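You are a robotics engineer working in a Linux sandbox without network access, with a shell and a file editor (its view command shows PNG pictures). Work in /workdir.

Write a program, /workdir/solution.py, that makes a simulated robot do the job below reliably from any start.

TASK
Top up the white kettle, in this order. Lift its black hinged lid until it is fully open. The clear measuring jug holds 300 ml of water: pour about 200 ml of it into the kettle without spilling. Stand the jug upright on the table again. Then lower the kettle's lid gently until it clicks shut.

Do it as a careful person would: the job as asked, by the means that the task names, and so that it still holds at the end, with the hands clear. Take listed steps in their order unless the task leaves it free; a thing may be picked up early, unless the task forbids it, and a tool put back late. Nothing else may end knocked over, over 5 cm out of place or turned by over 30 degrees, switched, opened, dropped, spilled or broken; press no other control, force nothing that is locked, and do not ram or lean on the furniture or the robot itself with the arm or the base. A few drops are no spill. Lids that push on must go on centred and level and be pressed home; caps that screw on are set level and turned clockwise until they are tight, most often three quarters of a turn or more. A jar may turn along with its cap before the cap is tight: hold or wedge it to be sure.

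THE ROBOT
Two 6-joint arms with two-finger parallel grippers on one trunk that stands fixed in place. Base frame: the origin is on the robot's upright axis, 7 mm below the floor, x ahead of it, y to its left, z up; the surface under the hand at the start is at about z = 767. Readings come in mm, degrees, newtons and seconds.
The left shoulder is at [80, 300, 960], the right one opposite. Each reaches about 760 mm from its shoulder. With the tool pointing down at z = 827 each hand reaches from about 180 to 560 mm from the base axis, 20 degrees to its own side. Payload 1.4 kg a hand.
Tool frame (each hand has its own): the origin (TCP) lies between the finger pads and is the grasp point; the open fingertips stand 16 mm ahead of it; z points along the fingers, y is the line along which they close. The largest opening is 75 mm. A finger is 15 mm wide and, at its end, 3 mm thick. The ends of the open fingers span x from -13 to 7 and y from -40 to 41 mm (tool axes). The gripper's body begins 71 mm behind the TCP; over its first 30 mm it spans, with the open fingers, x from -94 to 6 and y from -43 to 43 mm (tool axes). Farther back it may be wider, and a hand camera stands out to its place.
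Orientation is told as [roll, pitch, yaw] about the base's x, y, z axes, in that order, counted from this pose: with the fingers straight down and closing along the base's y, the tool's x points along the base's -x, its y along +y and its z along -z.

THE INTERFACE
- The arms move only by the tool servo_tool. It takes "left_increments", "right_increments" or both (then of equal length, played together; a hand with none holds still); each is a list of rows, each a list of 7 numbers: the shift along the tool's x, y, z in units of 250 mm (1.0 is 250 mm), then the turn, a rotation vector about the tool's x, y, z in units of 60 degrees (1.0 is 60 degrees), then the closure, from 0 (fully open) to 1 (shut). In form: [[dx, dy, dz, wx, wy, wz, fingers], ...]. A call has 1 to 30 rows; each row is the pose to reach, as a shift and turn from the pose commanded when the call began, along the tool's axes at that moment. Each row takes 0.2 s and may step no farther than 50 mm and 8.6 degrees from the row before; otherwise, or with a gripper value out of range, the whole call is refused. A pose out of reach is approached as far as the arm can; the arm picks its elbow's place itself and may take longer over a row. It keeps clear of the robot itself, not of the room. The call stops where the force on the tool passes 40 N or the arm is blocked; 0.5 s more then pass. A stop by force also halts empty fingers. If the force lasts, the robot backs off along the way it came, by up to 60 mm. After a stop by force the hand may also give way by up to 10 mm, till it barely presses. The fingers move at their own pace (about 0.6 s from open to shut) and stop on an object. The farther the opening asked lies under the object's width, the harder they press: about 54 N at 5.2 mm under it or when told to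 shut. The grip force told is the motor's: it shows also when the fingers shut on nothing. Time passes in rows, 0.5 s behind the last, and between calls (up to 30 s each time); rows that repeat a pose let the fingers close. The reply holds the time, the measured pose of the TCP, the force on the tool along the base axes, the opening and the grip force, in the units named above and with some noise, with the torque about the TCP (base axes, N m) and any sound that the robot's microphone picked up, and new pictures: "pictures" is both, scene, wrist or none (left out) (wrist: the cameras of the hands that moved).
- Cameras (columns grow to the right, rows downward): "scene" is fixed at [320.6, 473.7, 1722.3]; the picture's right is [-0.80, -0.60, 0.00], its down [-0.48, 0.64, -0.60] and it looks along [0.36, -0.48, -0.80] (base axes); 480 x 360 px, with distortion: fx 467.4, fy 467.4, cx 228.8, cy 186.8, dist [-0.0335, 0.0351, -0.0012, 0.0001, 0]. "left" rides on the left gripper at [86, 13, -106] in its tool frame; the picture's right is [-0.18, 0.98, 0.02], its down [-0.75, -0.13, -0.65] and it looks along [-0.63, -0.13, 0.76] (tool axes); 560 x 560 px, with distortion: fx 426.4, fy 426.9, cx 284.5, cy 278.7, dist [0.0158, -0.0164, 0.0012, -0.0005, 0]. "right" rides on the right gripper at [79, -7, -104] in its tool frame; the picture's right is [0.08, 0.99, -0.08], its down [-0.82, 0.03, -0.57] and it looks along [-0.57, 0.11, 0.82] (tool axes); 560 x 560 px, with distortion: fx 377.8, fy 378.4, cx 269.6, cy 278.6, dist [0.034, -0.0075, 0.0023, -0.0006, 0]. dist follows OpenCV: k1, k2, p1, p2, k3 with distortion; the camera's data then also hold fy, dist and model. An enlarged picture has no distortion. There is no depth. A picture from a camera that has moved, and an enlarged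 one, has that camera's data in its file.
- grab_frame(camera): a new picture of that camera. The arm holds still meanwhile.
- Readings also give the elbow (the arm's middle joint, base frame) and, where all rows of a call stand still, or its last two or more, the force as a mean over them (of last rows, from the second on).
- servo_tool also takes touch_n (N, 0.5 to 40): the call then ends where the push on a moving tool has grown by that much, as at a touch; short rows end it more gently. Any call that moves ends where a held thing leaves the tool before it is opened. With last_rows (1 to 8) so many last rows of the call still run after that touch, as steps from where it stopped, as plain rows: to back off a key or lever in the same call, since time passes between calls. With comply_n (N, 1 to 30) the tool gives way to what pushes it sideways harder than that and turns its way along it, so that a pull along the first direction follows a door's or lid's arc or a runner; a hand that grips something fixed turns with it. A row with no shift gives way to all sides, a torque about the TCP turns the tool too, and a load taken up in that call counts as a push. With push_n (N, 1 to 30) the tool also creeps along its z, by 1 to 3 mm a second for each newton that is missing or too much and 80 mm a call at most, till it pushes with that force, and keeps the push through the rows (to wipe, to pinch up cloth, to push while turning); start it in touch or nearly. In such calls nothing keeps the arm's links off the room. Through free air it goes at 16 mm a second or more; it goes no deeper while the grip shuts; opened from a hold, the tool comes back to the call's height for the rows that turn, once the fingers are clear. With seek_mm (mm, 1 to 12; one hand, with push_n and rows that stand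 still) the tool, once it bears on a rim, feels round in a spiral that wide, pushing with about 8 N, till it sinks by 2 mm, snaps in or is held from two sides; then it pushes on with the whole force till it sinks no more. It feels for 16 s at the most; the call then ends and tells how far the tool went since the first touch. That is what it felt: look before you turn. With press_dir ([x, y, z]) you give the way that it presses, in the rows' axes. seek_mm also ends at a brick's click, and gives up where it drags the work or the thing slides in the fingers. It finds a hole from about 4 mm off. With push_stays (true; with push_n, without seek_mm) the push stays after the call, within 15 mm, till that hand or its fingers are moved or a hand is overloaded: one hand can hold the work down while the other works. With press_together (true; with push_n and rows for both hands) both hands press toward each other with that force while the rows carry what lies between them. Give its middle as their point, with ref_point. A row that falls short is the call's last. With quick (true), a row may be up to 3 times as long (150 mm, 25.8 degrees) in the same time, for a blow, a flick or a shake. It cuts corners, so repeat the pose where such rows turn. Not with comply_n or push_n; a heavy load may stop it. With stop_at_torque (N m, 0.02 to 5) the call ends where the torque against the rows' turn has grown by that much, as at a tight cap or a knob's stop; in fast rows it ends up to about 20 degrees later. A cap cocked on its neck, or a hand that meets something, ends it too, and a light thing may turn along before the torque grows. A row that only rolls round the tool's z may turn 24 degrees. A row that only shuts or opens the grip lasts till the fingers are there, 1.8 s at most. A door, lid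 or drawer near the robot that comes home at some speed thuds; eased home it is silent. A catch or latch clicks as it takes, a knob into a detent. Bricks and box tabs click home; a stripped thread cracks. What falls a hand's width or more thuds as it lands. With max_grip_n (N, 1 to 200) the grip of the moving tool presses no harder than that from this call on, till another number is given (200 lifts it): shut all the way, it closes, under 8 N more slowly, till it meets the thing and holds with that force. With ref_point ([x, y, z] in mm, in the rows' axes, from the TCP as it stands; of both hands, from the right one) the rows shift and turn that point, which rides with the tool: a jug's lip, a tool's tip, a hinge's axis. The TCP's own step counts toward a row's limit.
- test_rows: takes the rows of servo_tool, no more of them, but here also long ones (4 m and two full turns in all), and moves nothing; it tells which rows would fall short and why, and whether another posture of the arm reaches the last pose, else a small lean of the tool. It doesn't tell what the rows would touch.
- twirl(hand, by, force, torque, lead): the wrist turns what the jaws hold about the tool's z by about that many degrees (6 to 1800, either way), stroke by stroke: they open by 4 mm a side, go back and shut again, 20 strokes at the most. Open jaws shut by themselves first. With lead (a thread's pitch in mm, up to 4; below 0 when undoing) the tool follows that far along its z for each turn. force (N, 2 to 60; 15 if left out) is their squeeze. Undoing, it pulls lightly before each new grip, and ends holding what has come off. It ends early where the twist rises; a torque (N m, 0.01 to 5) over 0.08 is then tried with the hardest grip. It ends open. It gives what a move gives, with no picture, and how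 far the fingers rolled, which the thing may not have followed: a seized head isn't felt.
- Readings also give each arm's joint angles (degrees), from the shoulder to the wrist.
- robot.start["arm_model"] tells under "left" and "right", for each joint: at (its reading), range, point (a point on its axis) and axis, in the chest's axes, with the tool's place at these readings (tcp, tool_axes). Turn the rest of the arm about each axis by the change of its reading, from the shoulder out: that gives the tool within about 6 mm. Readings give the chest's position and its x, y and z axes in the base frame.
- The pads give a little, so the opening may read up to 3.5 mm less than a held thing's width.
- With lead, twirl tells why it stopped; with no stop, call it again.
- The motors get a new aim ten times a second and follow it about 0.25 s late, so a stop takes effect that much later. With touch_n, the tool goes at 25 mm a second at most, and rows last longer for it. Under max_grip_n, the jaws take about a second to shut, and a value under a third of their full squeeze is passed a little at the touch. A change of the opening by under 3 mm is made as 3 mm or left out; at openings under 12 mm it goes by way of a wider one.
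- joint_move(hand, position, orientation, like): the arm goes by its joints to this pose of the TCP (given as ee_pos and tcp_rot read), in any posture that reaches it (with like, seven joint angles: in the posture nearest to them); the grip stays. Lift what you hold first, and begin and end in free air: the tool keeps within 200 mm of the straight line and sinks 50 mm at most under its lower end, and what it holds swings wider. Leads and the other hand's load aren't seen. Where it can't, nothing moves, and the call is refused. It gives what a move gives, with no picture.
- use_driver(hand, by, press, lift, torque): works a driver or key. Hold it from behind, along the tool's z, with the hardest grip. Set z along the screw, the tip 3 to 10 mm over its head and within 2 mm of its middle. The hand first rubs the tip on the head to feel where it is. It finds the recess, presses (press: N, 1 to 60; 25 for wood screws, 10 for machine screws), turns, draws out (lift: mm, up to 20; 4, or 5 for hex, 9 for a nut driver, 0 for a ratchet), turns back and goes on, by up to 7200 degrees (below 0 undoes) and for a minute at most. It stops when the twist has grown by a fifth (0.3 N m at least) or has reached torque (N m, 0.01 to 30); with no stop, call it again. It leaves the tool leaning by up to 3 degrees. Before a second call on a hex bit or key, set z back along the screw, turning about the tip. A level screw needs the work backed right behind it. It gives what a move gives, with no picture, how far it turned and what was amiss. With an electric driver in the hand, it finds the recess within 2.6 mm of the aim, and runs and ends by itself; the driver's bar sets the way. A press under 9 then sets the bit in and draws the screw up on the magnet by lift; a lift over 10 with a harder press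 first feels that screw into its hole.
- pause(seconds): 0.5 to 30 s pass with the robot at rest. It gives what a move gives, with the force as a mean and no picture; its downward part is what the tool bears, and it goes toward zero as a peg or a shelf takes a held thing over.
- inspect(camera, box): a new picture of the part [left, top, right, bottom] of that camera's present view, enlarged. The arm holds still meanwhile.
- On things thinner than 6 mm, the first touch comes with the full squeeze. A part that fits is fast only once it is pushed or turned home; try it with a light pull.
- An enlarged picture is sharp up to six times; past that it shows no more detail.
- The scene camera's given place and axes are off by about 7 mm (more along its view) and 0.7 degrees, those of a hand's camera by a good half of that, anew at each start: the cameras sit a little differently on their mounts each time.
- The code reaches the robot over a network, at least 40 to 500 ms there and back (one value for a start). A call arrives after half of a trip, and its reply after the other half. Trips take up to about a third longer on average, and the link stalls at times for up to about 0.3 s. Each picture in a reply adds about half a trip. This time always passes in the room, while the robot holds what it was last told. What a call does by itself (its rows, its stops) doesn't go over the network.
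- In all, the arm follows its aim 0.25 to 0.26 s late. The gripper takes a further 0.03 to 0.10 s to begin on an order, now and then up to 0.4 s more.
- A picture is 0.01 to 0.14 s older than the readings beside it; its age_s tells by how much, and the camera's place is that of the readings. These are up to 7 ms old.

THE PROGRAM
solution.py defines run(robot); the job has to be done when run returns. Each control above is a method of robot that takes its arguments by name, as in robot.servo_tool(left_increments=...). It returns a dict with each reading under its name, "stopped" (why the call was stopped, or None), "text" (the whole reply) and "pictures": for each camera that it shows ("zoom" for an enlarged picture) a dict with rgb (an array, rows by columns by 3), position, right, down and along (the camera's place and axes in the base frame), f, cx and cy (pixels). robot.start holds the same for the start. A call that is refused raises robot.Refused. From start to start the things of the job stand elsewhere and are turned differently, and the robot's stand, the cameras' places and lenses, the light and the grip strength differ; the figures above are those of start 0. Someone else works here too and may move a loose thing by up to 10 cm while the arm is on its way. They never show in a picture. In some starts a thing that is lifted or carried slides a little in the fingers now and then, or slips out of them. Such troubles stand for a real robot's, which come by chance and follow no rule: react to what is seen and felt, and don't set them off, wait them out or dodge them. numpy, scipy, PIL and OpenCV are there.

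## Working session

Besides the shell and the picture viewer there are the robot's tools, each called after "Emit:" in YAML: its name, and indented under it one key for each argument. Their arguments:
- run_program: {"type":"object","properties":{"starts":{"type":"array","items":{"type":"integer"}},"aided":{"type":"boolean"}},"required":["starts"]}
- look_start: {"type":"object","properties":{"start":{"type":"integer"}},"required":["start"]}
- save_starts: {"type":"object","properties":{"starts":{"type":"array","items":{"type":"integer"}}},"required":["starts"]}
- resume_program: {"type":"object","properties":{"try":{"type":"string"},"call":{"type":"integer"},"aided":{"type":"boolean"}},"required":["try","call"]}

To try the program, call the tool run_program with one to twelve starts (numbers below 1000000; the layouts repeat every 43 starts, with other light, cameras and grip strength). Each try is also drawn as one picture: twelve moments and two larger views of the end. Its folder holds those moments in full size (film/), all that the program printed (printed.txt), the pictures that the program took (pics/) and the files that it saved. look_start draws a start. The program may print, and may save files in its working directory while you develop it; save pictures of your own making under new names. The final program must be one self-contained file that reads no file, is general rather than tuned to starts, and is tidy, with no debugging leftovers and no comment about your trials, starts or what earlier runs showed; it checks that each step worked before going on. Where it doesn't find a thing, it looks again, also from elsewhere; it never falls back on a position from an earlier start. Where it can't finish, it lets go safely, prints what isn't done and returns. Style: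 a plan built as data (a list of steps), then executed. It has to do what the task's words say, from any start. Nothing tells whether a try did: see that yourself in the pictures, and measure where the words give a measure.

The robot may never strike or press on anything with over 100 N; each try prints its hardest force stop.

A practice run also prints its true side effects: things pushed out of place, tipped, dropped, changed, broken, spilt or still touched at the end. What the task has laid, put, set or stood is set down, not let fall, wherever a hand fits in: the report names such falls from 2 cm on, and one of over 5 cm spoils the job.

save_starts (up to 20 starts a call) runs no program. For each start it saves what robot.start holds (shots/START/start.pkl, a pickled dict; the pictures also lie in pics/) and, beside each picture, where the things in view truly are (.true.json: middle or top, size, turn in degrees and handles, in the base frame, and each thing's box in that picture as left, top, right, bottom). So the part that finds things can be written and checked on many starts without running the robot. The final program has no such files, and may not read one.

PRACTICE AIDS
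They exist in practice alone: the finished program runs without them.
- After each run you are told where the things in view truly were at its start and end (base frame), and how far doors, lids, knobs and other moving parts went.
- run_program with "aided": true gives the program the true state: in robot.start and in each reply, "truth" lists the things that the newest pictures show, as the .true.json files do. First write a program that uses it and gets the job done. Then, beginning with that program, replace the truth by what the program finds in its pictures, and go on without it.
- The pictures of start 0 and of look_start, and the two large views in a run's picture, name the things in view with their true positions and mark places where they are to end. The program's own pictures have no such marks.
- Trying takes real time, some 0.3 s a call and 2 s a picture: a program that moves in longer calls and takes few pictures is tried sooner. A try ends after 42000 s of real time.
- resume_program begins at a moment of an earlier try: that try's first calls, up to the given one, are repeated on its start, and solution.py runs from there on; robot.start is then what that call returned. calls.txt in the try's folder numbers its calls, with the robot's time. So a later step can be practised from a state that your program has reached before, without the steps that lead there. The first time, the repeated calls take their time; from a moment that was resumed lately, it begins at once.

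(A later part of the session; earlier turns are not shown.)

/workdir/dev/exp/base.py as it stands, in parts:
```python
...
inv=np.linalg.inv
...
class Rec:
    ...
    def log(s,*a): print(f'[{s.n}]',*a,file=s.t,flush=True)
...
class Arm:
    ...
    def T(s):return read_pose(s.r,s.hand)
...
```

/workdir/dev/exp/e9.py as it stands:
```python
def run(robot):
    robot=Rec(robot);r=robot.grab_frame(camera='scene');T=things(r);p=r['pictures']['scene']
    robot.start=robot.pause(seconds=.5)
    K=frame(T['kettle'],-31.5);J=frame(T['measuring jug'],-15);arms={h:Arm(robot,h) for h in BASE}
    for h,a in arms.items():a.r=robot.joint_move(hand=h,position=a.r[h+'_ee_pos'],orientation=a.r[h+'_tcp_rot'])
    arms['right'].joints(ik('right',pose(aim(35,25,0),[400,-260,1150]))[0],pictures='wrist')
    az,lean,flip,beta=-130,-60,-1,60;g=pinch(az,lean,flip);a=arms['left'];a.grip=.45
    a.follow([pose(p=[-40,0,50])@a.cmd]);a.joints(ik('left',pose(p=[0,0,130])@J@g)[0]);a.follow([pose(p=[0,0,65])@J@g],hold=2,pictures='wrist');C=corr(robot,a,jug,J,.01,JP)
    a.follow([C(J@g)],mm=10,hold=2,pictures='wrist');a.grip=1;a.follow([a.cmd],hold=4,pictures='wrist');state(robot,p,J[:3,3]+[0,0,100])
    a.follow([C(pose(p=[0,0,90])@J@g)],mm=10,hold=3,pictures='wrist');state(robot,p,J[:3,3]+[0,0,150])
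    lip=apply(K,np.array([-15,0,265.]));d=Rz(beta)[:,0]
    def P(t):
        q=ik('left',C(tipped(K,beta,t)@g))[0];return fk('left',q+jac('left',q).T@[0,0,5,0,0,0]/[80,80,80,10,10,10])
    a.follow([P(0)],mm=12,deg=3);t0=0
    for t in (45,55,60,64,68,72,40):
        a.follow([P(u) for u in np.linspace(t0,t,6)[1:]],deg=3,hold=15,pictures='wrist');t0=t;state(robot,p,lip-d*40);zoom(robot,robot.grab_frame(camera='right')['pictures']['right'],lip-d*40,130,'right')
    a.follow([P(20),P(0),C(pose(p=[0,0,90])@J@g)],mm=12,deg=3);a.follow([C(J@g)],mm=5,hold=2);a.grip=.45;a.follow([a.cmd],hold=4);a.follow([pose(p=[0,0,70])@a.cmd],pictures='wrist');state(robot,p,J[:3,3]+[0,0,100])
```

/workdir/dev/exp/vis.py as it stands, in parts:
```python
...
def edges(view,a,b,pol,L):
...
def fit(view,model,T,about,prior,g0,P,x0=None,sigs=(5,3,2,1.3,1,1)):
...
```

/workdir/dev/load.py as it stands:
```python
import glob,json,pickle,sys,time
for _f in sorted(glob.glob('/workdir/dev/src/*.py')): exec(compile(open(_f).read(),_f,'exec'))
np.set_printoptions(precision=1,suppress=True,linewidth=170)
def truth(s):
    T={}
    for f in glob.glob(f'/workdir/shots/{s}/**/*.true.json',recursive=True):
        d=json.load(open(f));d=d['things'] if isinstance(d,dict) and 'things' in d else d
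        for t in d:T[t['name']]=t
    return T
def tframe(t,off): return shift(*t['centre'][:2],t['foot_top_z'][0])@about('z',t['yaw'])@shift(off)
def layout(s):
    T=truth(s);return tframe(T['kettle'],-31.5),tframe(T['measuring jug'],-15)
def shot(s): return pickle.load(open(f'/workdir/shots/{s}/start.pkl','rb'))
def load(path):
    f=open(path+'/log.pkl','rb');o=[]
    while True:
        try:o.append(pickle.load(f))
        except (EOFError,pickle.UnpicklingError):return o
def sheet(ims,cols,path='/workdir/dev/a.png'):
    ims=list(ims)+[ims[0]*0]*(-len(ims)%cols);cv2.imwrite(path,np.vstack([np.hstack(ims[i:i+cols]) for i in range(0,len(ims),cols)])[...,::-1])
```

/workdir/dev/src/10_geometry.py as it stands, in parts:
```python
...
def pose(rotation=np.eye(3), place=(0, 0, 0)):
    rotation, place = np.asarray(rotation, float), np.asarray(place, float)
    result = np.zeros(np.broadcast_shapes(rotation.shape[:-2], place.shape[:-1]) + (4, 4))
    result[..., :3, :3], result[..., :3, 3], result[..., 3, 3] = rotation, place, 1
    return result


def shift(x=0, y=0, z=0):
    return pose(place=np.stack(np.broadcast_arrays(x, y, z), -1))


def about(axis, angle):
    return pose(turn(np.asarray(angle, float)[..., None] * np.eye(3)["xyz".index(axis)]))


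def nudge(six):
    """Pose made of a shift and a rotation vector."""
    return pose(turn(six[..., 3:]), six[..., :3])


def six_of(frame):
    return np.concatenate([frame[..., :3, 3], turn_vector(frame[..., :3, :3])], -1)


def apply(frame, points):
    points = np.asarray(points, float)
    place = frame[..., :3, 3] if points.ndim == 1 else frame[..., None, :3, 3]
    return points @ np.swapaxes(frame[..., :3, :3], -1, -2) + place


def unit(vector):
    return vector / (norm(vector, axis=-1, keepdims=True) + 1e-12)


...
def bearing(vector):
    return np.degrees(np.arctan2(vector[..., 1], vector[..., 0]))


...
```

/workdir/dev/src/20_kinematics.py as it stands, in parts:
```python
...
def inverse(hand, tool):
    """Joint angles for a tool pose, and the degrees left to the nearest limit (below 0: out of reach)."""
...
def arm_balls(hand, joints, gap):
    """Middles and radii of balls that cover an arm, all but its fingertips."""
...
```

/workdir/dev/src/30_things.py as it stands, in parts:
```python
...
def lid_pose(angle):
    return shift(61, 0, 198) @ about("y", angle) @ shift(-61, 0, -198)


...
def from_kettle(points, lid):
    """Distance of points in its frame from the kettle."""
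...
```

```bash
cd /workdir/dev/src; cat > 35_outlines.py <<'EOF'
# ---------------------------------------------------------------- outlines
# An outline is an array of short edges, as a thing shows them to an eye in its own frame.
# Each edge has four rows: its start, its end, a point on its inner side, and that side's tint.

ANY, DARK, BLUE, RED = (0, 0, 0), (-1, -1, -1), (-1, 0, 1), (2, -1, -1)


def curve(points, inside=(0, 0, 0), tint=ANY):
    points = np.asarray(points, float)
    inside, tint = np.broadcast_to(inside, points.shape), np.broadcast_to(tint, points.shape)
    return np.stack([points[:-1], points[1:], (inside[:-1] + inside[1:]) / 2, tint[1:]], 1)


def polar(radius, angle, z):
    angle = np.radians(angle)
    return np.stack(np.broadcast_arrays(radius * np.cos(angle), radius * np.sin(angle), z), -1)


def ring(radius, z, tint=ANY, start=0, end=360, count=48, spout=0, width=17):
    angle = np.linspace(start, end, count + 1)
    return curve(polar(radius + spout * np.exp(-((angle - 180) / width) ** 2), angle, z), (0, 0, z), tint)


def flanks(radius, z, eye, tint=ANY):
    """The two side contours of a round body."""
    graze = (radius - np.gradient(radius, z) * (z - eye[2])) / np.hypot(eye[0], eye[1])
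    swing = np.degrees(np.arccos(np.clip(graze, -1, 1)))
    return [curve(polar(radius, bearing(eye) + side * swing, z), polar(0, 0, z), tint) for side in (1, -1)]


def handle(corners, rounding, thick, wide, eye, tint=ANY):
    """The two contours of an oval bar that runs through corners (x, z)."""
    corners = np.insert(np.array(corners, float), 1, 0, axis=1)
    part = np.linspace(0, 1, 5)[:, None]
    line = [corners[:1]]
    for before, at, after in zip(corners, corners[1:], corners[2:]):
        bend = at + rounding * ((1 - part) ** 2 * unit(before - at) + part ** 2 * unit(after - at))
        line += [np.linspace(line[-1][-1], bend[0], 4 if len(line) == 1 else 9)[1:-1], bend]
    line = np.vstack(line + [np.linspace(line[-1][-1], corners[-1], 4 if len(line) > 3 else 11)[1:]])
    along = unit(np.gradient(line, axis=0))
    across, flat = unit(np.cross(along, eye - line)), np.cross(along, [0, 1, 0])
    a, b = thick * (across * flat).sum(1, keepdims=True), wide * across[:, 1:2]
    out = (thick * a * flat + wide * b * [0, 1, 0]) / np.hypot(a, b)
    return [curve(line + side * out, line, tint) for side in (1, -1)]


def moved(frame, outline):
    return np.concatenate([apply(frame, outline[:, :3]), outline[:, 3:]], 1)


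def kettle_wall(z):
    return np.polyval(np.polyfit([15, 100, 190], [79.6, 70.3, 60.3], 2), z)


def kettle_body(eye):
    """The part of the kettle's outline that is the same however it is turned."""
    z, near = np.linspace(15, 170, 17), bearing(eye) + np.linspace(-70, 70, 21)
    return np.vstack(flanks(kettle_wall(z), z, eye) + [
        curve(polar(79.0, near, 10.0), polar(79, near, 5), DARK),
        curve(polar(79.6, near, 0.5), polar(79, near, 5), DARK)])


def kettle_outline(eye, lid):
    slant = lid_pose(lid)
    corner = np.degrees(np.arccos(-42.4 / 59))
    edge = ring(59.4, 197.0, DARK, -corner, corner, 40)
    front = curve(np.linspace(edge[-1, 1], edge[0, 0], 13) + [0, 0, 1.5], (0, 0, 197))
    knob = moved(shift(-12.7), ring(11.7, 221.4, count=12))
    z = np.linspace(40.1, 143.3, 11)
    window = [curve(polar(kettle_wall(z) + 0.5, angle, z), polar(kettle_wall(z), -95, z), DARK)
              for angle in (-102.0, -88.0)]
    across = np.linspace(-13.2, 13.2, 4)
    paddle = np.vstack([np.linspace((102, across[0]), (126.7, across[0]), 4), np.c_[[126.7] * 2, across[1:3]],
                        np.linspace((126.7, across[3]), (102, across[3]), 4)])
    switch = moved(about("z", -60.2) @ shift(z=19.5), curve(np.c_[paddle, [0] * 10], (112, 0, 0), DARK))
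    grip = handle([(68, 176.4), (120.5, 179.9), (128.3, 45.8), (80, 34.3)], 28.4, 10.9, 11.3, eye, DARK)
    mouth = ring(56.5, 194.0, DARK, count=72, spout=17.5, width=14.9)
    return np.vstack([moved(slant, np.vstack([edge, front, knob])), mouth, kettle_body(eye), switch, *window, *grip])


def jug_inside(z):
    return 49.0 + 5.0 * z / 100


def jug_body(eye, level):
    """The part of the jug's outline that is the same however it is turned; level None leaves the water out."""
    near = bearing(eye)
    parts = [ring(50.5, 1.0, ANY, near - 90, near + 90, 18)]
    parts += flanks(np.linspace(52.1, 59.5, 15), np.linspace(10, 135, 15), eye)
    if level is not None:
        parts += [ring(jug_inside(level), level, BLUE), ring(49.0, 5.0, BLUE, count=32)]
    return np.vstack(parts)


def jug_outline(eye, level):
    marks = []
    for step, z in enumerate((19.0, 35.0, 51.0, 65.5, 80.0, 94.0, 107.5, 121.0)):
        angle, radius = np.linspace(-111.5, -94.0 if step % 2 else -101.5, 3), 52.0 + 5.6 * z / 100
        marks += [curve(polar(radius, angle, z + side * 0.6), polar(radius, angle, z), RED) for side in (1, -1)]
    grip = handle([(61, 132.6), (97.7, 132.1), (94.6, 34)], 19.4, 4.9, 11.4, eye)
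    return np.vstack([ring(59.3, 144.5, count=64, spout=12.0, width=17.1), jug_body(eye, level), *grip, *marks])


def finger_outline(eye, gap):
    back = [(7, 3.5, 13), (7, 5.5, 2), (7, 8.5, -10), (7, 13.5, -22), (7, 18.5, -34), (7, 22.5, -46)]
    back = np.vstack([np.linspace(a, b, 3, endpoint=False) for a, b in zip(back, back[1:])])
    finger = np.vstack([curve(back, back * [1, 0, 1], DARK),
                        curve(np.linspace((-6, 0, 14), (-50, 0.1, -30), 9), (0, 9, -15), DARK),
                        *[curve([(2.0, 0.7, 16), (2.0, 2.7, 16)], (0, 2, 0), DARK)] * 4])
    return np.vstack([moved(np.diag([1, side, 1, 1]) @ shift(y=gap / 2), finger) for side in (1, -1)])


def behind_balls(points, eye, middles, radii):
    way = eye - points
    part = np.clip(np.einsum("pbi,pi->pb", middles - points[:, None], way) / (way ** 2).sum(1, keepdims=True), 0, 1)
    return (norm(points[:, None] + part[..., None] * way[:, None] - middles, axis=-1) < radii).any(1)


def behind_kettle(points, eye, lid):
    """Which points the kettle hides; all is given in the kettle's frame."""
    way = unit(eye - points)
    first = np.maximum((((0, 0, 150) - points) * way).sum(1) - 170, 4)
    steps = np.minimum(first[:, None] + np.arange(0, 300, 6), norm(eye - points, axis=1)[:, None])
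    return (from_kettle(points[:, None] + steps[..., None] * way[:, None], lid) < -3).any(1)
EOF
cat > 40_vision.py <<'EOF'
# ---------------------------------------------------------------- fitting outlines to pictures

Fit = namedtuple("Fit", "change certainty match count")


class View:
    """A picture, freed of distortion and made ready for finding edges."""

    def __init__(self, picture):
        axes = np.stack([picture["right"], picture["down"], picture["along"]], 1)
        self.frame = pose(Rotation.from_matrix(axes).as_matrix(), picture["position"])
        self.focal = np.array([picture["f"], picture.get("fy", picture["f"])])
        self.middle = np.array([picture["cx"], picture["cy"]])
        self.rgb = picture["rgb"]
        self.size = np.array(self.rgb.shape[1::-1])
        if "dist" in picture:
            lens = np.vstack([np.c_[np.diag(self.focal), self.middle], [0, 0, 1]])
            maps = cv2.initUndistortRectifyMap(lens, np.array(picture["dist"]), None, lens,
                                               self.rgb.shape[1::-1], cv2.CV_32FC1)
            self.rgb = cv2.remap(self.rgb, *maps, cv2.INTER_CUBIC, borderMode=cv2.BORDER_REPLICATE)
        self.tones = cv2.GaussianBlur(np.log(self.rgb.astype(np.float32) + 40), (0, 0), 0.7)

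    def pixels(self, points):
        """Where points in the camera's frame show."""
        return points[..., :2] / np.maximum(points[..., 2:], 1) * self.focal + self.middle

    def holds(self, pixels):
        return ((pixels > 4) & (pixels < self.size - 5)).all(-1)

    def edge_maps(self, faint, blur):
        """For each of twelve directions, how clearly an edge faces that way at each pixel."""
        slope = (cv2.Sobel(self.tones, -1, 1, 0) + 1j * cv2.Sobel(self.tones, -1, 0, 1)) / 8
        doubled = (slope ** 2).mean(2)
        maps = np.stack([np.exp(5 * np.cos(np.angle(doubled) - k * np.pi / 6) - 5) for k in range(12)])
        maps = (maps - maps.mean(0)) * abs(doubled) / (abs(doubled) + faint ** 2)
        return np.stack([cv2.GaussianBlur(one.astype(np.float32), (0, 0), blur) for one in maps])

    def votes(self, maps, start, end):
        """The support in the edge maps for edges between pixels."""
        facing = np.round((bearing(end - start) + 90) / 15).astype(int) % 12
        middle = np.round((start + end) / 2).astype(int)
        column, row = np.moveaxis(np.clip(middle, 0, self.size - 1), -1, 0)
        return maps[facing, row, column] * self.holds(middle)

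    def edges_near(self, outline, reach, faint):
        """Across each edge of an outline in the camera's frame: its normal, and where and how clear real edges are."""
        start, end, inside = np.moveaxis(self.pixels(outline[:, :3]), 1, 0)
        normal = unit(end - start)[:, ::-1] * [-1, 1]
        normal *= np.where((normal * (inside - start)).sum(1, keepdims=True) < 0, -1, 1)
        steps = np.arange(-reach - 1, reach + 1.1, 0.5)
        spots = (start[:, None, None] + np.linspace(0.1, 0.9, 7)[:, None, None] * (end - start)[:, None, None]
                 + steps[:, None] * normal[:, None, None])
        tones = cv2.remap(self.tones, spots.reshape(-1, len(steps), 2).astype(np.float32), None, cv2.INTER_LINEAR,
                          borderMode=cv2.BORDER_REPLICATE).reshape(len(start), 7, -1, 3).mean(1)
        jump = tones[:, 2:] - tones[:, :-2]
        strength = np.sqrt((jump ** 2).mean(2))
        before, at, after = strength[:, :-2], strength[:, 1:-1], strength[:, 2:]
        peak = (at > before) & (at >= after)
        offset = steps[2:-2] + peak * 0.25 * (after - before) / np.maximum(2 * at - before - after, 1e-9)
        tint = outline[:, None, 3]
        at = peak * np.where(tint.any(2), np.clip((jump[:, 1:-1] * tint).sum(2), 0, at), at)
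        return normal, offset, at ** 2 / (at ** 2 + faint ** 2)


def placed(shape, frame, value, change):
    """A shape's outline in the camera's frame, after a change of its pose (six numbers) and its value (one)."""
    frame = frame @ nudge(change[:6])
    return moved(frame, shape(inv(frame)[:3, 3], value + change[6]))


def refine(view, shape, frame, value, spread, shown, faint, change):
    """Draw an outline onto the picture's edges. Spread is the covariance of the change that is expected."""
    belief = inv(spread)
    for blur in (6, 3.5, 2, 1.3, 1):
        outline = placed(shape, frame, value, change)[shown]
        normal, offset, clear = view.edges_near(outline, max(int(3 * blur), 9), faint)
        points = outline[:, :2].mean(1)
        steps = frame @ nudge(change[:6] + 0.01 * np.eye(6)) @ inv(frame @ nudge(change[:6]))
        varied = placed(shape, frame, value + 0.01, change)[shown][None, :, :2].mean(2)
        pixels = view.pixels(points)
        slopes = ((view.pixels(np.vstack([apply(steps, points), varied])) - pixels) * normal).sum(2).T / 0.01
        clear *= view.holds(pixels)[:, None]
        step = np.zeros(7)
        for _ in range(6):
            pull = clear * np.exp(-0.5 * ((offset - (slopes @ step)[:, None]) / blur) ** 2)
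            weight = 1 / (pull.sum(1) + 0.15) / (2 * blur) ** 2
            certainty = slopes.T @ (slopes * (weight * pull.sum(1))[:, None])
            step = np.linalg.solve(certainty + belief, slopes.T @ (weight * (pull * offset).sum(1)) - belief @ change)
        change = change + step
    on, *beside = [(clear * np.exp(-0.5 * (offset - aside) ** 2)).max(1).sum() for aside in (0, -8, -5, 5, 8)]
    count = view.holds(pixels).sum()
    return Fit(change, certainty, (on - np.mean(beside)) / max(count, 1), count)


def fit_outline(view, shape, frame, value, spread, shown, faint):
    """The best fit of an outline that is expected at a pose in the camera's frame."""
    outline = placed(shape, frame, value, np.zeros(7))[shown]
    outline = outline[view.holds(view.pixels(outline[:, 0]))]
    if len(outline) < 15:
        return Fit(np.zeros(7), np.zeros((7, 7)), 0, len(outline))
    middle = outline[:, 0].mean(0)
    slopes = (view.pixels(apply(frame @ nudge(0.01 * np.eye(7, 6)) @ inv(frame), middle)) - view.pixels(middle)).T / 0.01
    scatter = slopes @ spread @ slopes.T
    reach = 2 * int(np.clip(1.6 * np.sqrt(scatter.diagonal().max()), 3, 50))
    shifts = np.stack(np.meshgrid(*[np.arange(-reach, reach + 1, 2)] * 2), -1)
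    start, end = (view.pixels(outline[:, i]) + shifts[:, :, None] for i in (0, 1))
    score = view.votes(view.edge_maps(faint, 2), start, end).sum(-1)
    fits = [refine(view, shape, frame, value, spread, shown, faint, spread @ slopes.T @ inv(scatter) @ shifts[peak])
            for peak in peaks(score, 5, 4)]
    return max(fits, key=lambda fit: fit.match * fit.count - 0.3 * fit.change @ inv(spread) @ fit.change)


def peaks(score, width, count):
    score = score.astype(np.float32)
    found = map(tuple, np.argwhere(score == cv2.dilate(score, np.ones((width, width)))))
    return sorted(found, key=lambda peak: -score[peak])[:count]
EOF
cd ..; cat >> load.py <<'EOF'
def rpose(r,h): return pose(Rotation.from_euler('xyz',r[h+'_tcp_rot'],degrees=True).as_matrix()@np.diag([-1.,1,-1]),r[h+'_ee_pos'])
def draw(view,outline,faint,size=400,crop=True):
    P=view.pixels(outline[:,:2]);ok=view.holds(P.mean(1));p=P[ok].reshape(-1,2)
    lo,hi=(p.min(0)-8,p.max(0)+8) if crop and len(p) else (np.zeros(2),view.size)
    k=size/(hi-lo).max();o=(lo+hi)/2-size/k/2
    im=cv2.warpAffine(view.rgb,np.array([[k,0,-k*o[0]],[0,k,-k*o[1]]]),(size,size),flags=cv2.INTER_CUBIC)
    if not len(p):return im
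    n,off,cl=view.edges_near(outline,4,faint);q=(cl*np.exp(-.5*off**2)).max(1)
    for (a,b),m in zip((P[ok]-o)*k,q[ok]):
        a,b=a*.7+b*.3,a*.3+b*.7;cv2.line(im,tuple((a*8).astype(int)),tuple((b*8).astype(int)),(0,255,0) if m>.4 else (255,0,0),1,cv2.LINE_AA,3)
    return im
EOF
cat > shapefit.py <<'EOF'
"""fit the decimal literals of the named functions in 35_outlines.py. obs: dicts view,frame,value,spread,shown,faint,change"""
from load import *
import re,load as LD
PATH='/workdir/dev/src/35_outlines.py'
def shapefit(obs,funcs,name,rounds=3,prior=1.5,write=True,group=None):
    src=open(PATH).read();sp=[]
    for f in funcs:
        a=src.index('def '+f+'(');b=src.index('\n\n\n',a)
        sp+=[(a+m.start(),a+m.end()) for m in re.finditer(r'(?<![\w.])\d+\.\d\b',src[a:b])]
    sp.sort();v0=np.array([float(src[a:b]) for a,b in sp])
    def text(v,fmt):
        s=src
        for (a,b),x in zip(sp[::-1],v[::-1]):s=s[:a]+fmt%x+s[b:]
        return s
    def make(v):
        ns=dict(vars(LD));exec(text(v,'(%r)').replace('np.float64',''),ns);return ns[name]
    v=v0.copy();n=len(v)
    for it in range(rounds):
        S=make(v);Ss=[make(v+.01*e) for e in np.eye(n)];gs=sorted({o.get('g',i) for i,o in enumerate(obs)});N=n+len(gs)
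        H=np.zeros((N,N));g=np.zeros(N);H[:n,:n]=np.eye(n)/prior**2;g[:n]=-(v-v0)/prior**2;ms=[]
        for i,o in enumerate(obs):
            f=refine(o['view'],S,o['frame'],o['value'],o['spread'],o['shown'],o['faint'],o['change']);c=o['change']=f.change;o['fit']=f;ms.append(f.match)
            if f.match<.2:continue
            V=o['view'];mid=lambda S,c:V.pixels(placed(S,o['frame'],o['value'],c)[o['shown']][:,:2].mean(1))
            nrm,off,cl=V.edges_near(placed(S,o['frame'],o['value'],c)[o['shown']],9,o['faint']);p=mid(S,c);cl*=V.holds(p)[:,None]
            sig=max(1.2,4-it*1.0);pull=cl*np.exp(-.5*(off/sig)**2);W=pull.sum(1);y=(pull*off).sum(1)/(W+1e-9);w=W/(W+.15)
            Js=np.stack([((mid(s,c)-p)*nrm).sum(1)/.01 for s in Ss],1);Jp=np.stack([((mid(S,c+.01*e)-p)*nrm).sum(1)/.01 for e in np.eye(7)],1)
            Jg=np.zeros((len(p),len(gs)))
            if group:Jg[:,gs.index(o['g'])]=Jp[:,6]
            Js=np.c_[Js,Jg];B=inv(o['spread']);A=inv(Jp.T@(Jp*w[:,None])+B);X=Js.T@(Jp*w[:,None])
            H+=Js.T@(Js*w[:,None])-X@A@X.T;g+=Js.T@(w*y)-X@A@(Jp.T@(w*y)-B@c)
        H[n:,n:]+=np.eye(len(gs))*.01;d=np.linalg.solve(H,g);v=v+d[:n]
        if group:
            for o in obs:o['value']+=d[n+gs.index(o['g'])]
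        print(it,'match %.3f'%np.mean(ms),flush=True)
    print(' '.join('%.1f>%.1f'%z for z in zip(v0,v)))
    if write:open(PATH,'w').write(text(v,'%.1f').replace('--',''))
    return make(v)
EOF
cat > t2.py <<'EOF'
from shapefit import *
obs=[]
for s in range(0,60,2):
    r=shot(s)
    for h in SIDE:
        V=View(r['pictures'][h]);F=inv(V.frame)@rpose(r,h);sp=np.diag([3,3,3,.3,.3,.3,.1])**2;sh=np.ones(len(finger_outline(0,75)),bool)
        f=fit_outline(V,finger_outline,F,75,sp,sh,.03);obs.append(dict(view=V,frame=F,value=75,spread=sp,shown=sh,faint=.03,change=f.change))
S=shapefit(obs,['finger_outline'],'finger_outline',6,3)
C=np.array([o['change'] for o in obs]);print(C.mean(0),C.std(0),np.sort([o['fit'].match for o in obs])[:10])
sheet([draw(o['view'],placed(S,o['frame'],75,o['change']),.03,500)[120:400] for o in obs[:4]],2)
EOF
python t2.py
```

```text
0 match 0.468
1 match 0.667
2 match 0.688
3 match 0.687
4 match 0.686
5 match 0.686
3.5>3.9 5.5>5.8 8.5>8.0 13.5>13.0 18.5>18.0 22.5>23.0 0.1>3.1 2.0>0.3 0.7>0.7 2.0>0.3 2.7>2.7
[-2.5 -0.2 -0.4  0.   0.  -0.  -0. ] [3.6 2.4 3.7 0.1 0.1 0.1 0. ] [0.4 0.4 0.4 0.4 0.5 0.5 0.5 0.6 0.6 0.6]
```

View /workdir/dev/a.png

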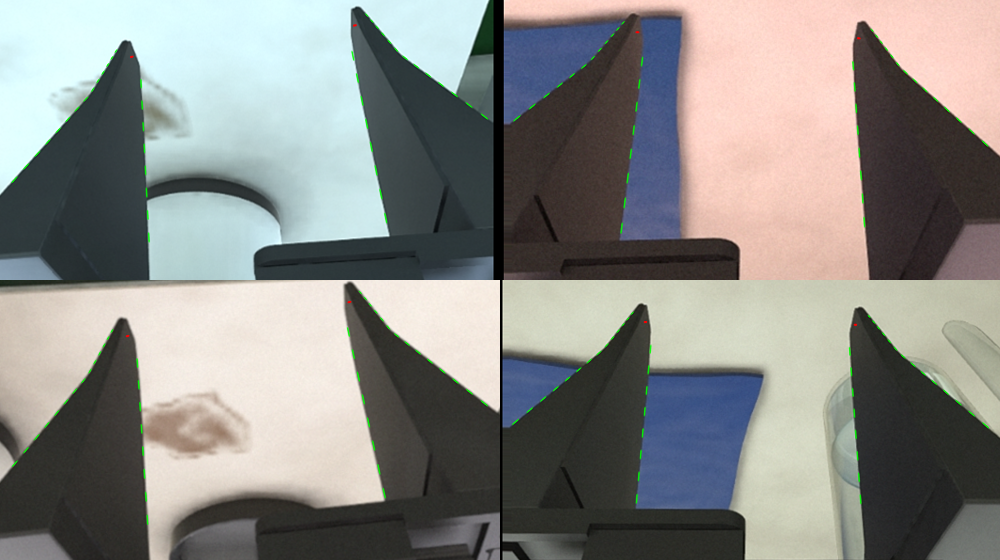

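```bash
cd /workdir/dev; python - <<'EOF'
p='src/35_outlines.py';s=open(p).read();a=s.index('def finger_outline');b=s.index('def behind_balls')
s=s[:a]+'''def finger_outline(eye, gap):
    back = [(7, 3.5, 15), (7, 5.5, 2), (7, 8.0, -10), (7, 13.0, -22), (7, 18.0, -34), (7, 23.0, -46)]
    back = np.vstack([np.linspace(a, b, 3, endpoint=False) for a, b in zip(back, back[1:])])
    finger = np.vstack([curve(back, back * [1, 0, 1], DARK),
                        curve(np.linspace((-9.0, 0, 12), (-50.0, 0, -30), 9), (0, 9, -15), DARK),
                        curve(np.linspace((5, 0.1, 16), (-4, 0.1, 16), 4), (0, 3, 16), DARK),
                        curve(np.linspace((6.5, 1, 16), (6.5, 2, 16), 7), (0, 2, 0), DARK)])
    return np.vstack([moved(np.diag([1, side, 1, 1]) @ shift(y=gap / 2), finger) for side in (1, -1)])


'''+s[b:];open(p,'w').write(s)
EOF
sed -i 's/range(0,60,2)/range(60)/' t2.py; echo 'print(np.round(C[:,:3].std(0),2),abs(C).max(0), np.sqrt(inv(obs[0]["fit"].certainty+inv(sp)).diagonal()))' >> t2.py; python t2.py
```

```text
0 match 0.472
1 match 0.730
2 match 0.793
3 match 0.802
4 match 0.806
5 match 0.807
3.5>1.8 5.5>4.2 8.0>6.2 13.0>11.0 18.0>16.1 23.0>21.1 9.0>11.6 50.0>39.7 0.1>-0.4 0.1>-0.5 6.5>6.5 6.5>6.3
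[-0.3 -0.2 -2.1  0.  -0.   0.   0. ] [3.3 2.4 3.7 0.1 0.1 0.1 0. ] [0.2 0.2 0.3 0.3 0.3 0.3 0.4 0.4 0.4 0.4]
[3.3 2.4 3.7] [ 7.3  6.6 10.8  0.4  0.2  0.3  0. ] [0.3 0.2 0.5 0.2 0.2 0.2 0.1]
```

View /workdir/dev/a.png

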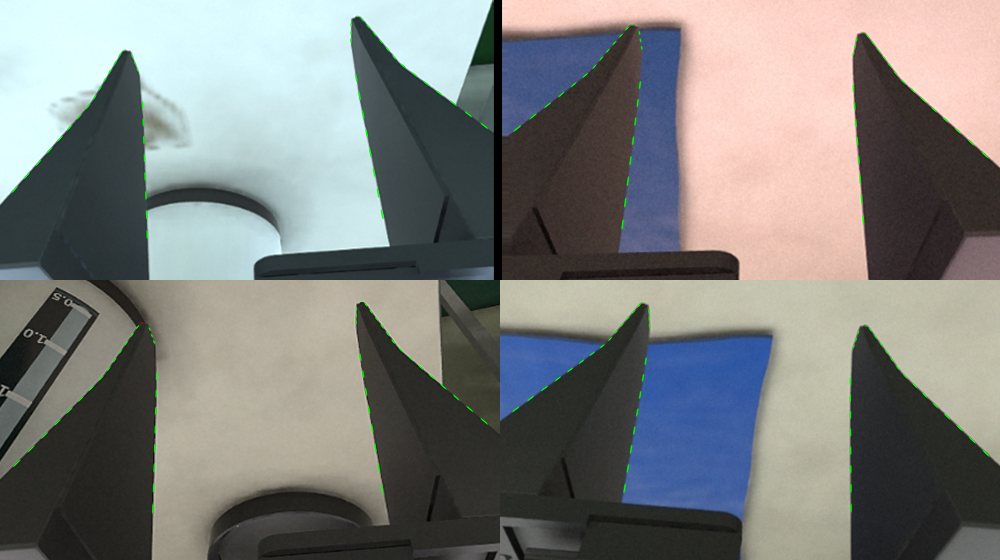

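```bash
cd /workdir/dev; sed -i 's/sp=np.diag(\[3,3,3,.3,.3,.3,.1\])\*\*2;/sp=np.diag([2.4,2.4,2.4,.3,.3,.3,.1])**2;sp[:3,:3]+=14*np.outer(F[2,:3],F[2,:3]);/; s/,6,3)/,8,3)/' t2.py; python t2.py | tail -4; cat > t3.py <<'EOF'
from shapefit import *
which=sys.argv[1]
runs=sorted(glob.glob('/workdir/runs/006_*'))+sorted(glob.glob('/workdir/runs/007_*'))+['/workdir/runs/'+r for r in('014_start31','014_start33','016_start31','017_start31')]+sorted(glob.glob('/workdir/runs/013_*'))
obs=[]
for d in runs:
    L=load(d);last=None;T={}
    for n,(k,a,r) in enumerate(L):
        if 'left_ee_pos' in r:last=r
        T.update({t['name']:t for t in r.get('truth',[])})
        if n==0 or last is None or 'kettle' not in T:continue
        for cam,p in r.get('pictures',{}).items():
            if cam=='scene':continue
            cam=a['camera'] if cam=='zoom' else cam;V=View(p);K=tframe(T['kettle'],-31.5);lid=T['kettle lid']['now']
            if which=='k':O,S,val,faint=K,kettle_outline,lid,.03;sv=.1;t=T['kettle']
            else:
                t=T.get('measuring jug')
                if not t or '017' in d and n>10:continue
                O,S,val,faint=tframe(t,-15),jug_outline,43,.012;sv=.5
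            if t['tilt']:continue
            C=V.frame if cam=='scene' else rpose(last,cam)@shift(z=-150);sg=np.array([4,4,7,.5,.5,.5] if cam=='scene' else [8,8,8,2.5,2.5,2.5])
            A=six_of(inv(O)@C@nudge(.01*np.eye(6))@inv(C)@O).T/.01*sg;sp=np.diag([1,1,1,.1,.1,.3,sv])**2;sp[:6,:6]+=A@A.T
            F=inv(V.frame)@O;out=placed(S,F,val,np.zeros(7));P=apply(V.frame,out[:,:2].mean(1));eye=V.frame[:3,3]
            sh=~behind_kettle(apply(inv(K),P),apply(inv(K),eye),lid)
            for h in SIDE:sh&=~behind_balls(P,eye,*[x[np.arange(34)!=13] [np.arange(33)!=12] for x in arm_balls(h,inverse(h,rpose(last,h))[0],last[h+'_finger_gap'])])
            if (sh&V.holds(V.pixels(out[:,0]))).sum()<70 or (cam!='scene' and norm(F[:3,3])>600):continue
            f=fit_outline(V,S,F,val,sp,sh,faint)
            obs.append(dict(view=V,frame=F,value=val,spread=sp,shown=sh,faint=faint,change=f.change,g=d,n=n,cam=cam,O=O,tool=None if cam=='scene' else rpose(last,cam),first=f.match))
print(len(obs),np.sort([o['first'] for o in obs])*10)
obs=[o for o in obs if o['first']>.2]
S=shapefit(obs,['kettle_wall','kettle_body','kettle_outline'],'kettle_outline',5) if which=='k' else shapefit(obs,['jug_inside','jug_body','jug_outline'],'jug_outline',6,group=True)
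for o in obs:o['fit']=refine(o['view'],S,o['frame'],o['value'],o['spread'],o['shown'],o['faint'],o['change']);o['change']=o['fit'].change
print(np.sort([o['fit'].match for o in obs])*10,{o['g'][-11:]:round(float(o['value']),1) for o in obs})
print('scene mean change',np.mean([o['change'] for o in obs if o['cam']=='scene'],0))
sheet([draw(o['view'],placed(S,o['frame'],o['value'],o['change'])[o['shown']],o['faint'],380) for o in obs[::len(obs)//8][:8]],4,f'/workdir/dev/{which}.png')
pickle.dump([{k:(tuple(v) if k=='fit' else v.frame if k=='view' else v) for k,v in o.items()} for o in obs],open(f'/tmp/obs_{which}.pkl','wb'))
EOF
cp src/35_outlines.py /tmp/o0.py; time python t3.py k; time python t3.py j
```

```text
7 match 0.824
1.8>1.7 4.2>4.1 6.2>6.1 11.0>10.9 16.1>16.0 21.1>21.0 11.6>12.0 39.7>40.0 0.4>0.5 0.5>0.5 6.5>6.5 6.3>6.2
[-0.  -0.2 -2.4  0.  -0.   0.   0. ] [3.6 2.4 4.1 0.1 0.1 0.1 0. ] [0.2 0.4 0.4 0.4 0.4 0.4 0.4 0.4 0.4 0.5]
[3.6 2.4 4.1] [10.5  6.5 16.2  0.4  0.2  0.3  0. ] [0.3 0.2 0.6 0.2 0.2 0.2 0.1]Traceback (most recent call last):
  File "/workdir/dev/t3.py", line 24, in <module>
    for h in SIDE:sh&=~behind_balls(P,eye,*[x[np.arange(34)!=13] [np.arange(33)!=12] for x in arm_balls(h,inverse(h,rpose(last,h))[0],last[h+'_finger_gap'])])
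                                            ~^^^^^^^^^^^^^^^^^^^
IndexError: boolean index did not match indexed array along axis 0; size of axis is 35 but size of corresponding boolean axis is 34

real	0m0.299s
user	0m0.462s
sys	0m0.041s
Traceback (most recent call last):
  File "/workdir/dev/t3.py", line 24, in <module>
    for h in SIDE:sh&=~behind_balls(P,eye,*[x[np.arange(34)!=13] [np.arange(33)!=12] for x in arm_balls(h,inverse(h,rpose(last,h))[0],last[h+'_finger_gap'])])
                                            ~^^^^^^^^^^^^^^^^^^^
IndexError: boolean index did not match indexed array along axis 0; size of axis is 35 but size of corresponding boolean axis is 34

real	0m0.303s
user	0m0.485s
sys	0m0.024s
```

View /workdir/dev/k.png

```text
The path /workdir/dev/k.png does not exist. Please provide a valid path.
```

View /workdir/dev/j.png

```text
The path /workdir/dev/j.png does not exist. Please provide a valid path.
```

```bash
cd /workdir/dev; python - <<'EOF'
p='src/35_outlines.py';s=open(p).read();a=s.index('def finger_outline');b=s.index('def behind_kettle')
s=s[:a]+'''def finger_outline(eye, gap):
    back = [(7, 1.7, 12.6), (7, 4.1, -0.4), (7, 6.1, -12.4), (7, 10.9, -24.4), (7, 16, -36.4), (7, 21, -48.4)]
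    back = np.vstack([np.linspace(a, b, 3, endpoint=False) for a, b in zip(back, back[1:])])
    finger = np.vstack([curve(back, back * [1, 0, 1], DARK),
                        curve(np.linspace((-12, 0, 9.6), (-40, 0, -32.4), 9), (0, 9, -17), DARK),
                        curve(np.linspace((5, -0.5, 13.6), (-4, -0.5, 13.6), 4), (0, 3, 14), DARK),
                        curve(np.linspace((6.5, 0.2, 13.6), (6.5, 1.2, 13.6), 7), (0, 1, 0), DARK)])
    return np.vstack([moved(np.diag([1, side, 1, 1]) @ shift(y=gap / 2), finger) for side in (1, -1)])


def behind_balls(points, eye, middles, radii):
    """Which points the balls hide; a ball round the eye hides nothing."""
    radii = radii * (norm(middles - eye, axis=1) > radii + 15)
    way = eye - points
    part = np.clip(np.einsum("pbi,pi->pb", middles - points[:, None], way) / (way ** 2).sum(1, keepdims=True), 0, 1)
    return (norm(points[:, None] + part[..., None] * way[:, None] - middles, axis=-1) < radii).any(1)


'''+s[b:];open(p,'w').write(s)
s=open('t3.py').read().replace('*[x[np.arange(34)!=13] [np.arange(33)!=12] for x in arm_balls(h,inverse(h,rpose(last,h))[0],last[h+\'_finger_gap\'])]','*arm_balls(h,inverse(h,rpose(last,h))[0],last[h+\'_finger_gap\'])');open('t3.py','w').write(s)
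EOF
cp src/35_outlines.py /tmp/o0.py; time python t3.py k; time python t3.py j
```

```text
102 [1.6 1.9 2.  2.8 2.9 2.9 3.1 3.1 3.2 3.2 3.2 3.3 3.3 3.3 3.3 3.4 3.5 3.7 3.7 3.8 3.9 3.9 4.  4.  4.  4.1 4.2 4.2 4.3 4.3 4.4 4.4 4.4 4.5 4.5 4.5 4.6 4.6 4.6 4.6 4.6 4.7
 4.7 4.7 4.8 4.8 4.8 4.8 4.8 4.8 4.8 4.9 4.9 4.9 4.9 4.9 4.9 5.  5.  5.  5.  5.1 5.1 5.1 5.1 5.2 5.2 5.2 5.2 5.3 5.3 5.3 5.3 5.3 5.3 5.4 5.4 5.4 5.4 5.4 5.4 5.4 5.5 5.6
 5.6 5.6 5.6 5.6 5.7 5.8 5.9 5.9 5.9 6.  6.1 6.1 6.1 6.3 6.5 6.5 6.6 6.7]
0 match 0.476
1 match 0.477
2 match 0.475
3 match 0.483
4 match 0.497
79.6>79.2 70.3>70.0 60.3>59.8 79.0>78.9 10.0>13.2 79.6>79.2 0.5>1.2 42.4>42.5 59.4>59.2 197.0>196.4 1.5>1.1 12.7>13.0 11.7>11.5 221.4>221.7 40.1>40.1 143.3>143.3 0.5>0.8 102.0>101.8 88.0>92.2 13.2>13.3 13.2>13.2 126.7>126.3 126.7>126.3 126.7>126.7 60.2>60.6 19.5>19.8 176.4>176.1 120.5>120.0 179.9>179.7 128.3>127.8 45.8>44.5 34.3>33.9 28.4>30.8 10.9>10.9 11.3>11.2 56.5>56.6 194.0>192.9 17.5>19.2 14.9>15.4
[2.3 2.6 2.7 2.7 2.8 2.8 2.9 3.1 3.1 3.2 3.3 3.3 3.4 3.4 3.5 3.5 3.6 3.6 3.8 3.8 4.  4.  4.1 4.2 4.4 4.4 4.4 4.5 4.5 4.5 4.5 4.6 4.6 4.7 4.7 4.7 4.8 4.8 4.8 4.9 4.9 4.9
 5.  5.  5.  5.  5.  5.1 5.1 5.1 5.1 5.2 5.2 5.2 5.3 5.3 5.3 5.4 5.4 5.5 5.5 5.5 5.5 5.5 5.5 5.5 5.6 5.6 5.7 5.7 5.7 5.7 5.8 5.8 5.8 5.9 5.9 5.9 5.9 6.  6.  6.1 6.1 6.1
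 6.1 6.2 6.2 6.3 6.3 6.3 6.4 6.4 6.5 6.5 6.5 6.7 6.8 6.8 7.1 7.3] {'006_start20': -0.0, '006_start24': -0.0, '/006_start3': -0.0, '006_start40': -0.0, '006_start59': -0.0, '/006_start8': -0.0, '/007_start9': -0.0, '014_start31': 6.3, '014_start33': -0.0, '016_start31': 30.0, '017_start31': 82.0, '013_start10': -0.0, '013_start17': -0.0, '013_start18': 2.8, '013_start26': 2.8, '/013_start4': -0.0, '/013_start8': -0.0}
scene mean change [-0.1 -3.8  3.2 -0.1  0.1 -0.1  0. ]
94 [1.1 1.4 1.4 1.8 1.9 1.9 2.1 2.2 2.2 2.2 2.5 2.6 2.7 2.7 2.7 2.7 2.7 2.9 2.9 2.9 3.  3.  3.  3.1 3.1 3.2 3.2 3.2 3.2 3.2 3.2 3.3 3.3 3.3 3.3 3.3 3.3 3.3 3.3 3.4 3.4 3.4
 3.4 3.5 3.5 3.5 3.5 3.5 3.6 3.6 3.6 3.7 3.7 3.7 3.7 3.7 3.7 3.8 3.8 3.8 3.8 3.8 3.9 3.9 3.9 3.9 3.9 3.9 3.9 4.  4.  4.  4.  4.  4.  4.  4.  4.  4.1 4.1 4.1 4.1 4.2 4.2
 4.2 4.3 4.4 4.4 4.4 4.4 4.5 4.5 4.7 4.7]
0 match 0.356
1 match 0.345
2 match 0.343
3 match 0.347
4 match 0.354
5 match 0.359
49.0>49.2 5.0>4.7 50.5>48.8 1.0>0.1 52.1>50.7 59.5>58.7 49.0>48.6 5.0>4.0 19.0>20.6 35.0>36.5 51.0>51.4 65.5>66.3 80.0>80.5 94.0>94.3 107.5>107.7 121.0>120.6 111.5>111.3 94.0>94.4 101.5>101.3 52.0>51.2 5.6>6.3 0.6>1.2 132.6>132.0 97.7>96.9 132.1>132.5 94.6>93.5 19.4>20.1 4.9>4.7 11.4>11.1 59.3>59.1 144.5>143.8 12.0>12.3 17.1>17.1
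[1.6 2.  2.1 2.5 2.6 2.7 2.9 3.  3.  3.  3.  3.  3.1 3.1 3.1 3.1 3.2 3.2 3.2 3.2 3.2 3.3 3.3 3.3 3.3 3.3 3.3 3.4 3.4 3.4 3.4 3.4 3.4 3.5 3.5 3.5 3.5 3.5 3.6 3.6 3.6 3.6
 3.6 3.6 3.6 3.7 3.7 3.7 3.7 3.8 3.8 3.8 3.8 3.8 3.8 3.9 3.9 3.9 3.9 3.9 4.  4.  4.  4.  4.  4.  4.  4.1 4.1 4.1 4.1 4.2 4.2 4.2 4.2 4.2 4.2 4.2 4.2 4.2 4.3 4.3 4.3 4.3
 4.4 4.4 4.6 4.8] {'006_start20': 42.5, '006_start24': 42.7, '/006_start3': 42.2, '006_start40': 41.3, '006_start59': 40.6, '/006_start8': 42.1, '/007_start0': 42.7, '/007_start9': 42.8, '014_start31': 42.0, '014_start33': 42.7, '016_start31': 43.1, '013_start14': 41.0, '013_start17': 41.9, '013_start18': 41.3, '013_start26': 40.1, '013_start30': 42.1, '/013_start4': 42.0, '/013_start8': 39.8}
scene mean change [ 1.5  4.1  4.1  0.2 -0.1 -0.  -0. ]
real	1m3.443s
user	1m2.646s
sys	0m1.193s

real	1m6.775s
user	1m5.409s
sys	0m1.595s
```

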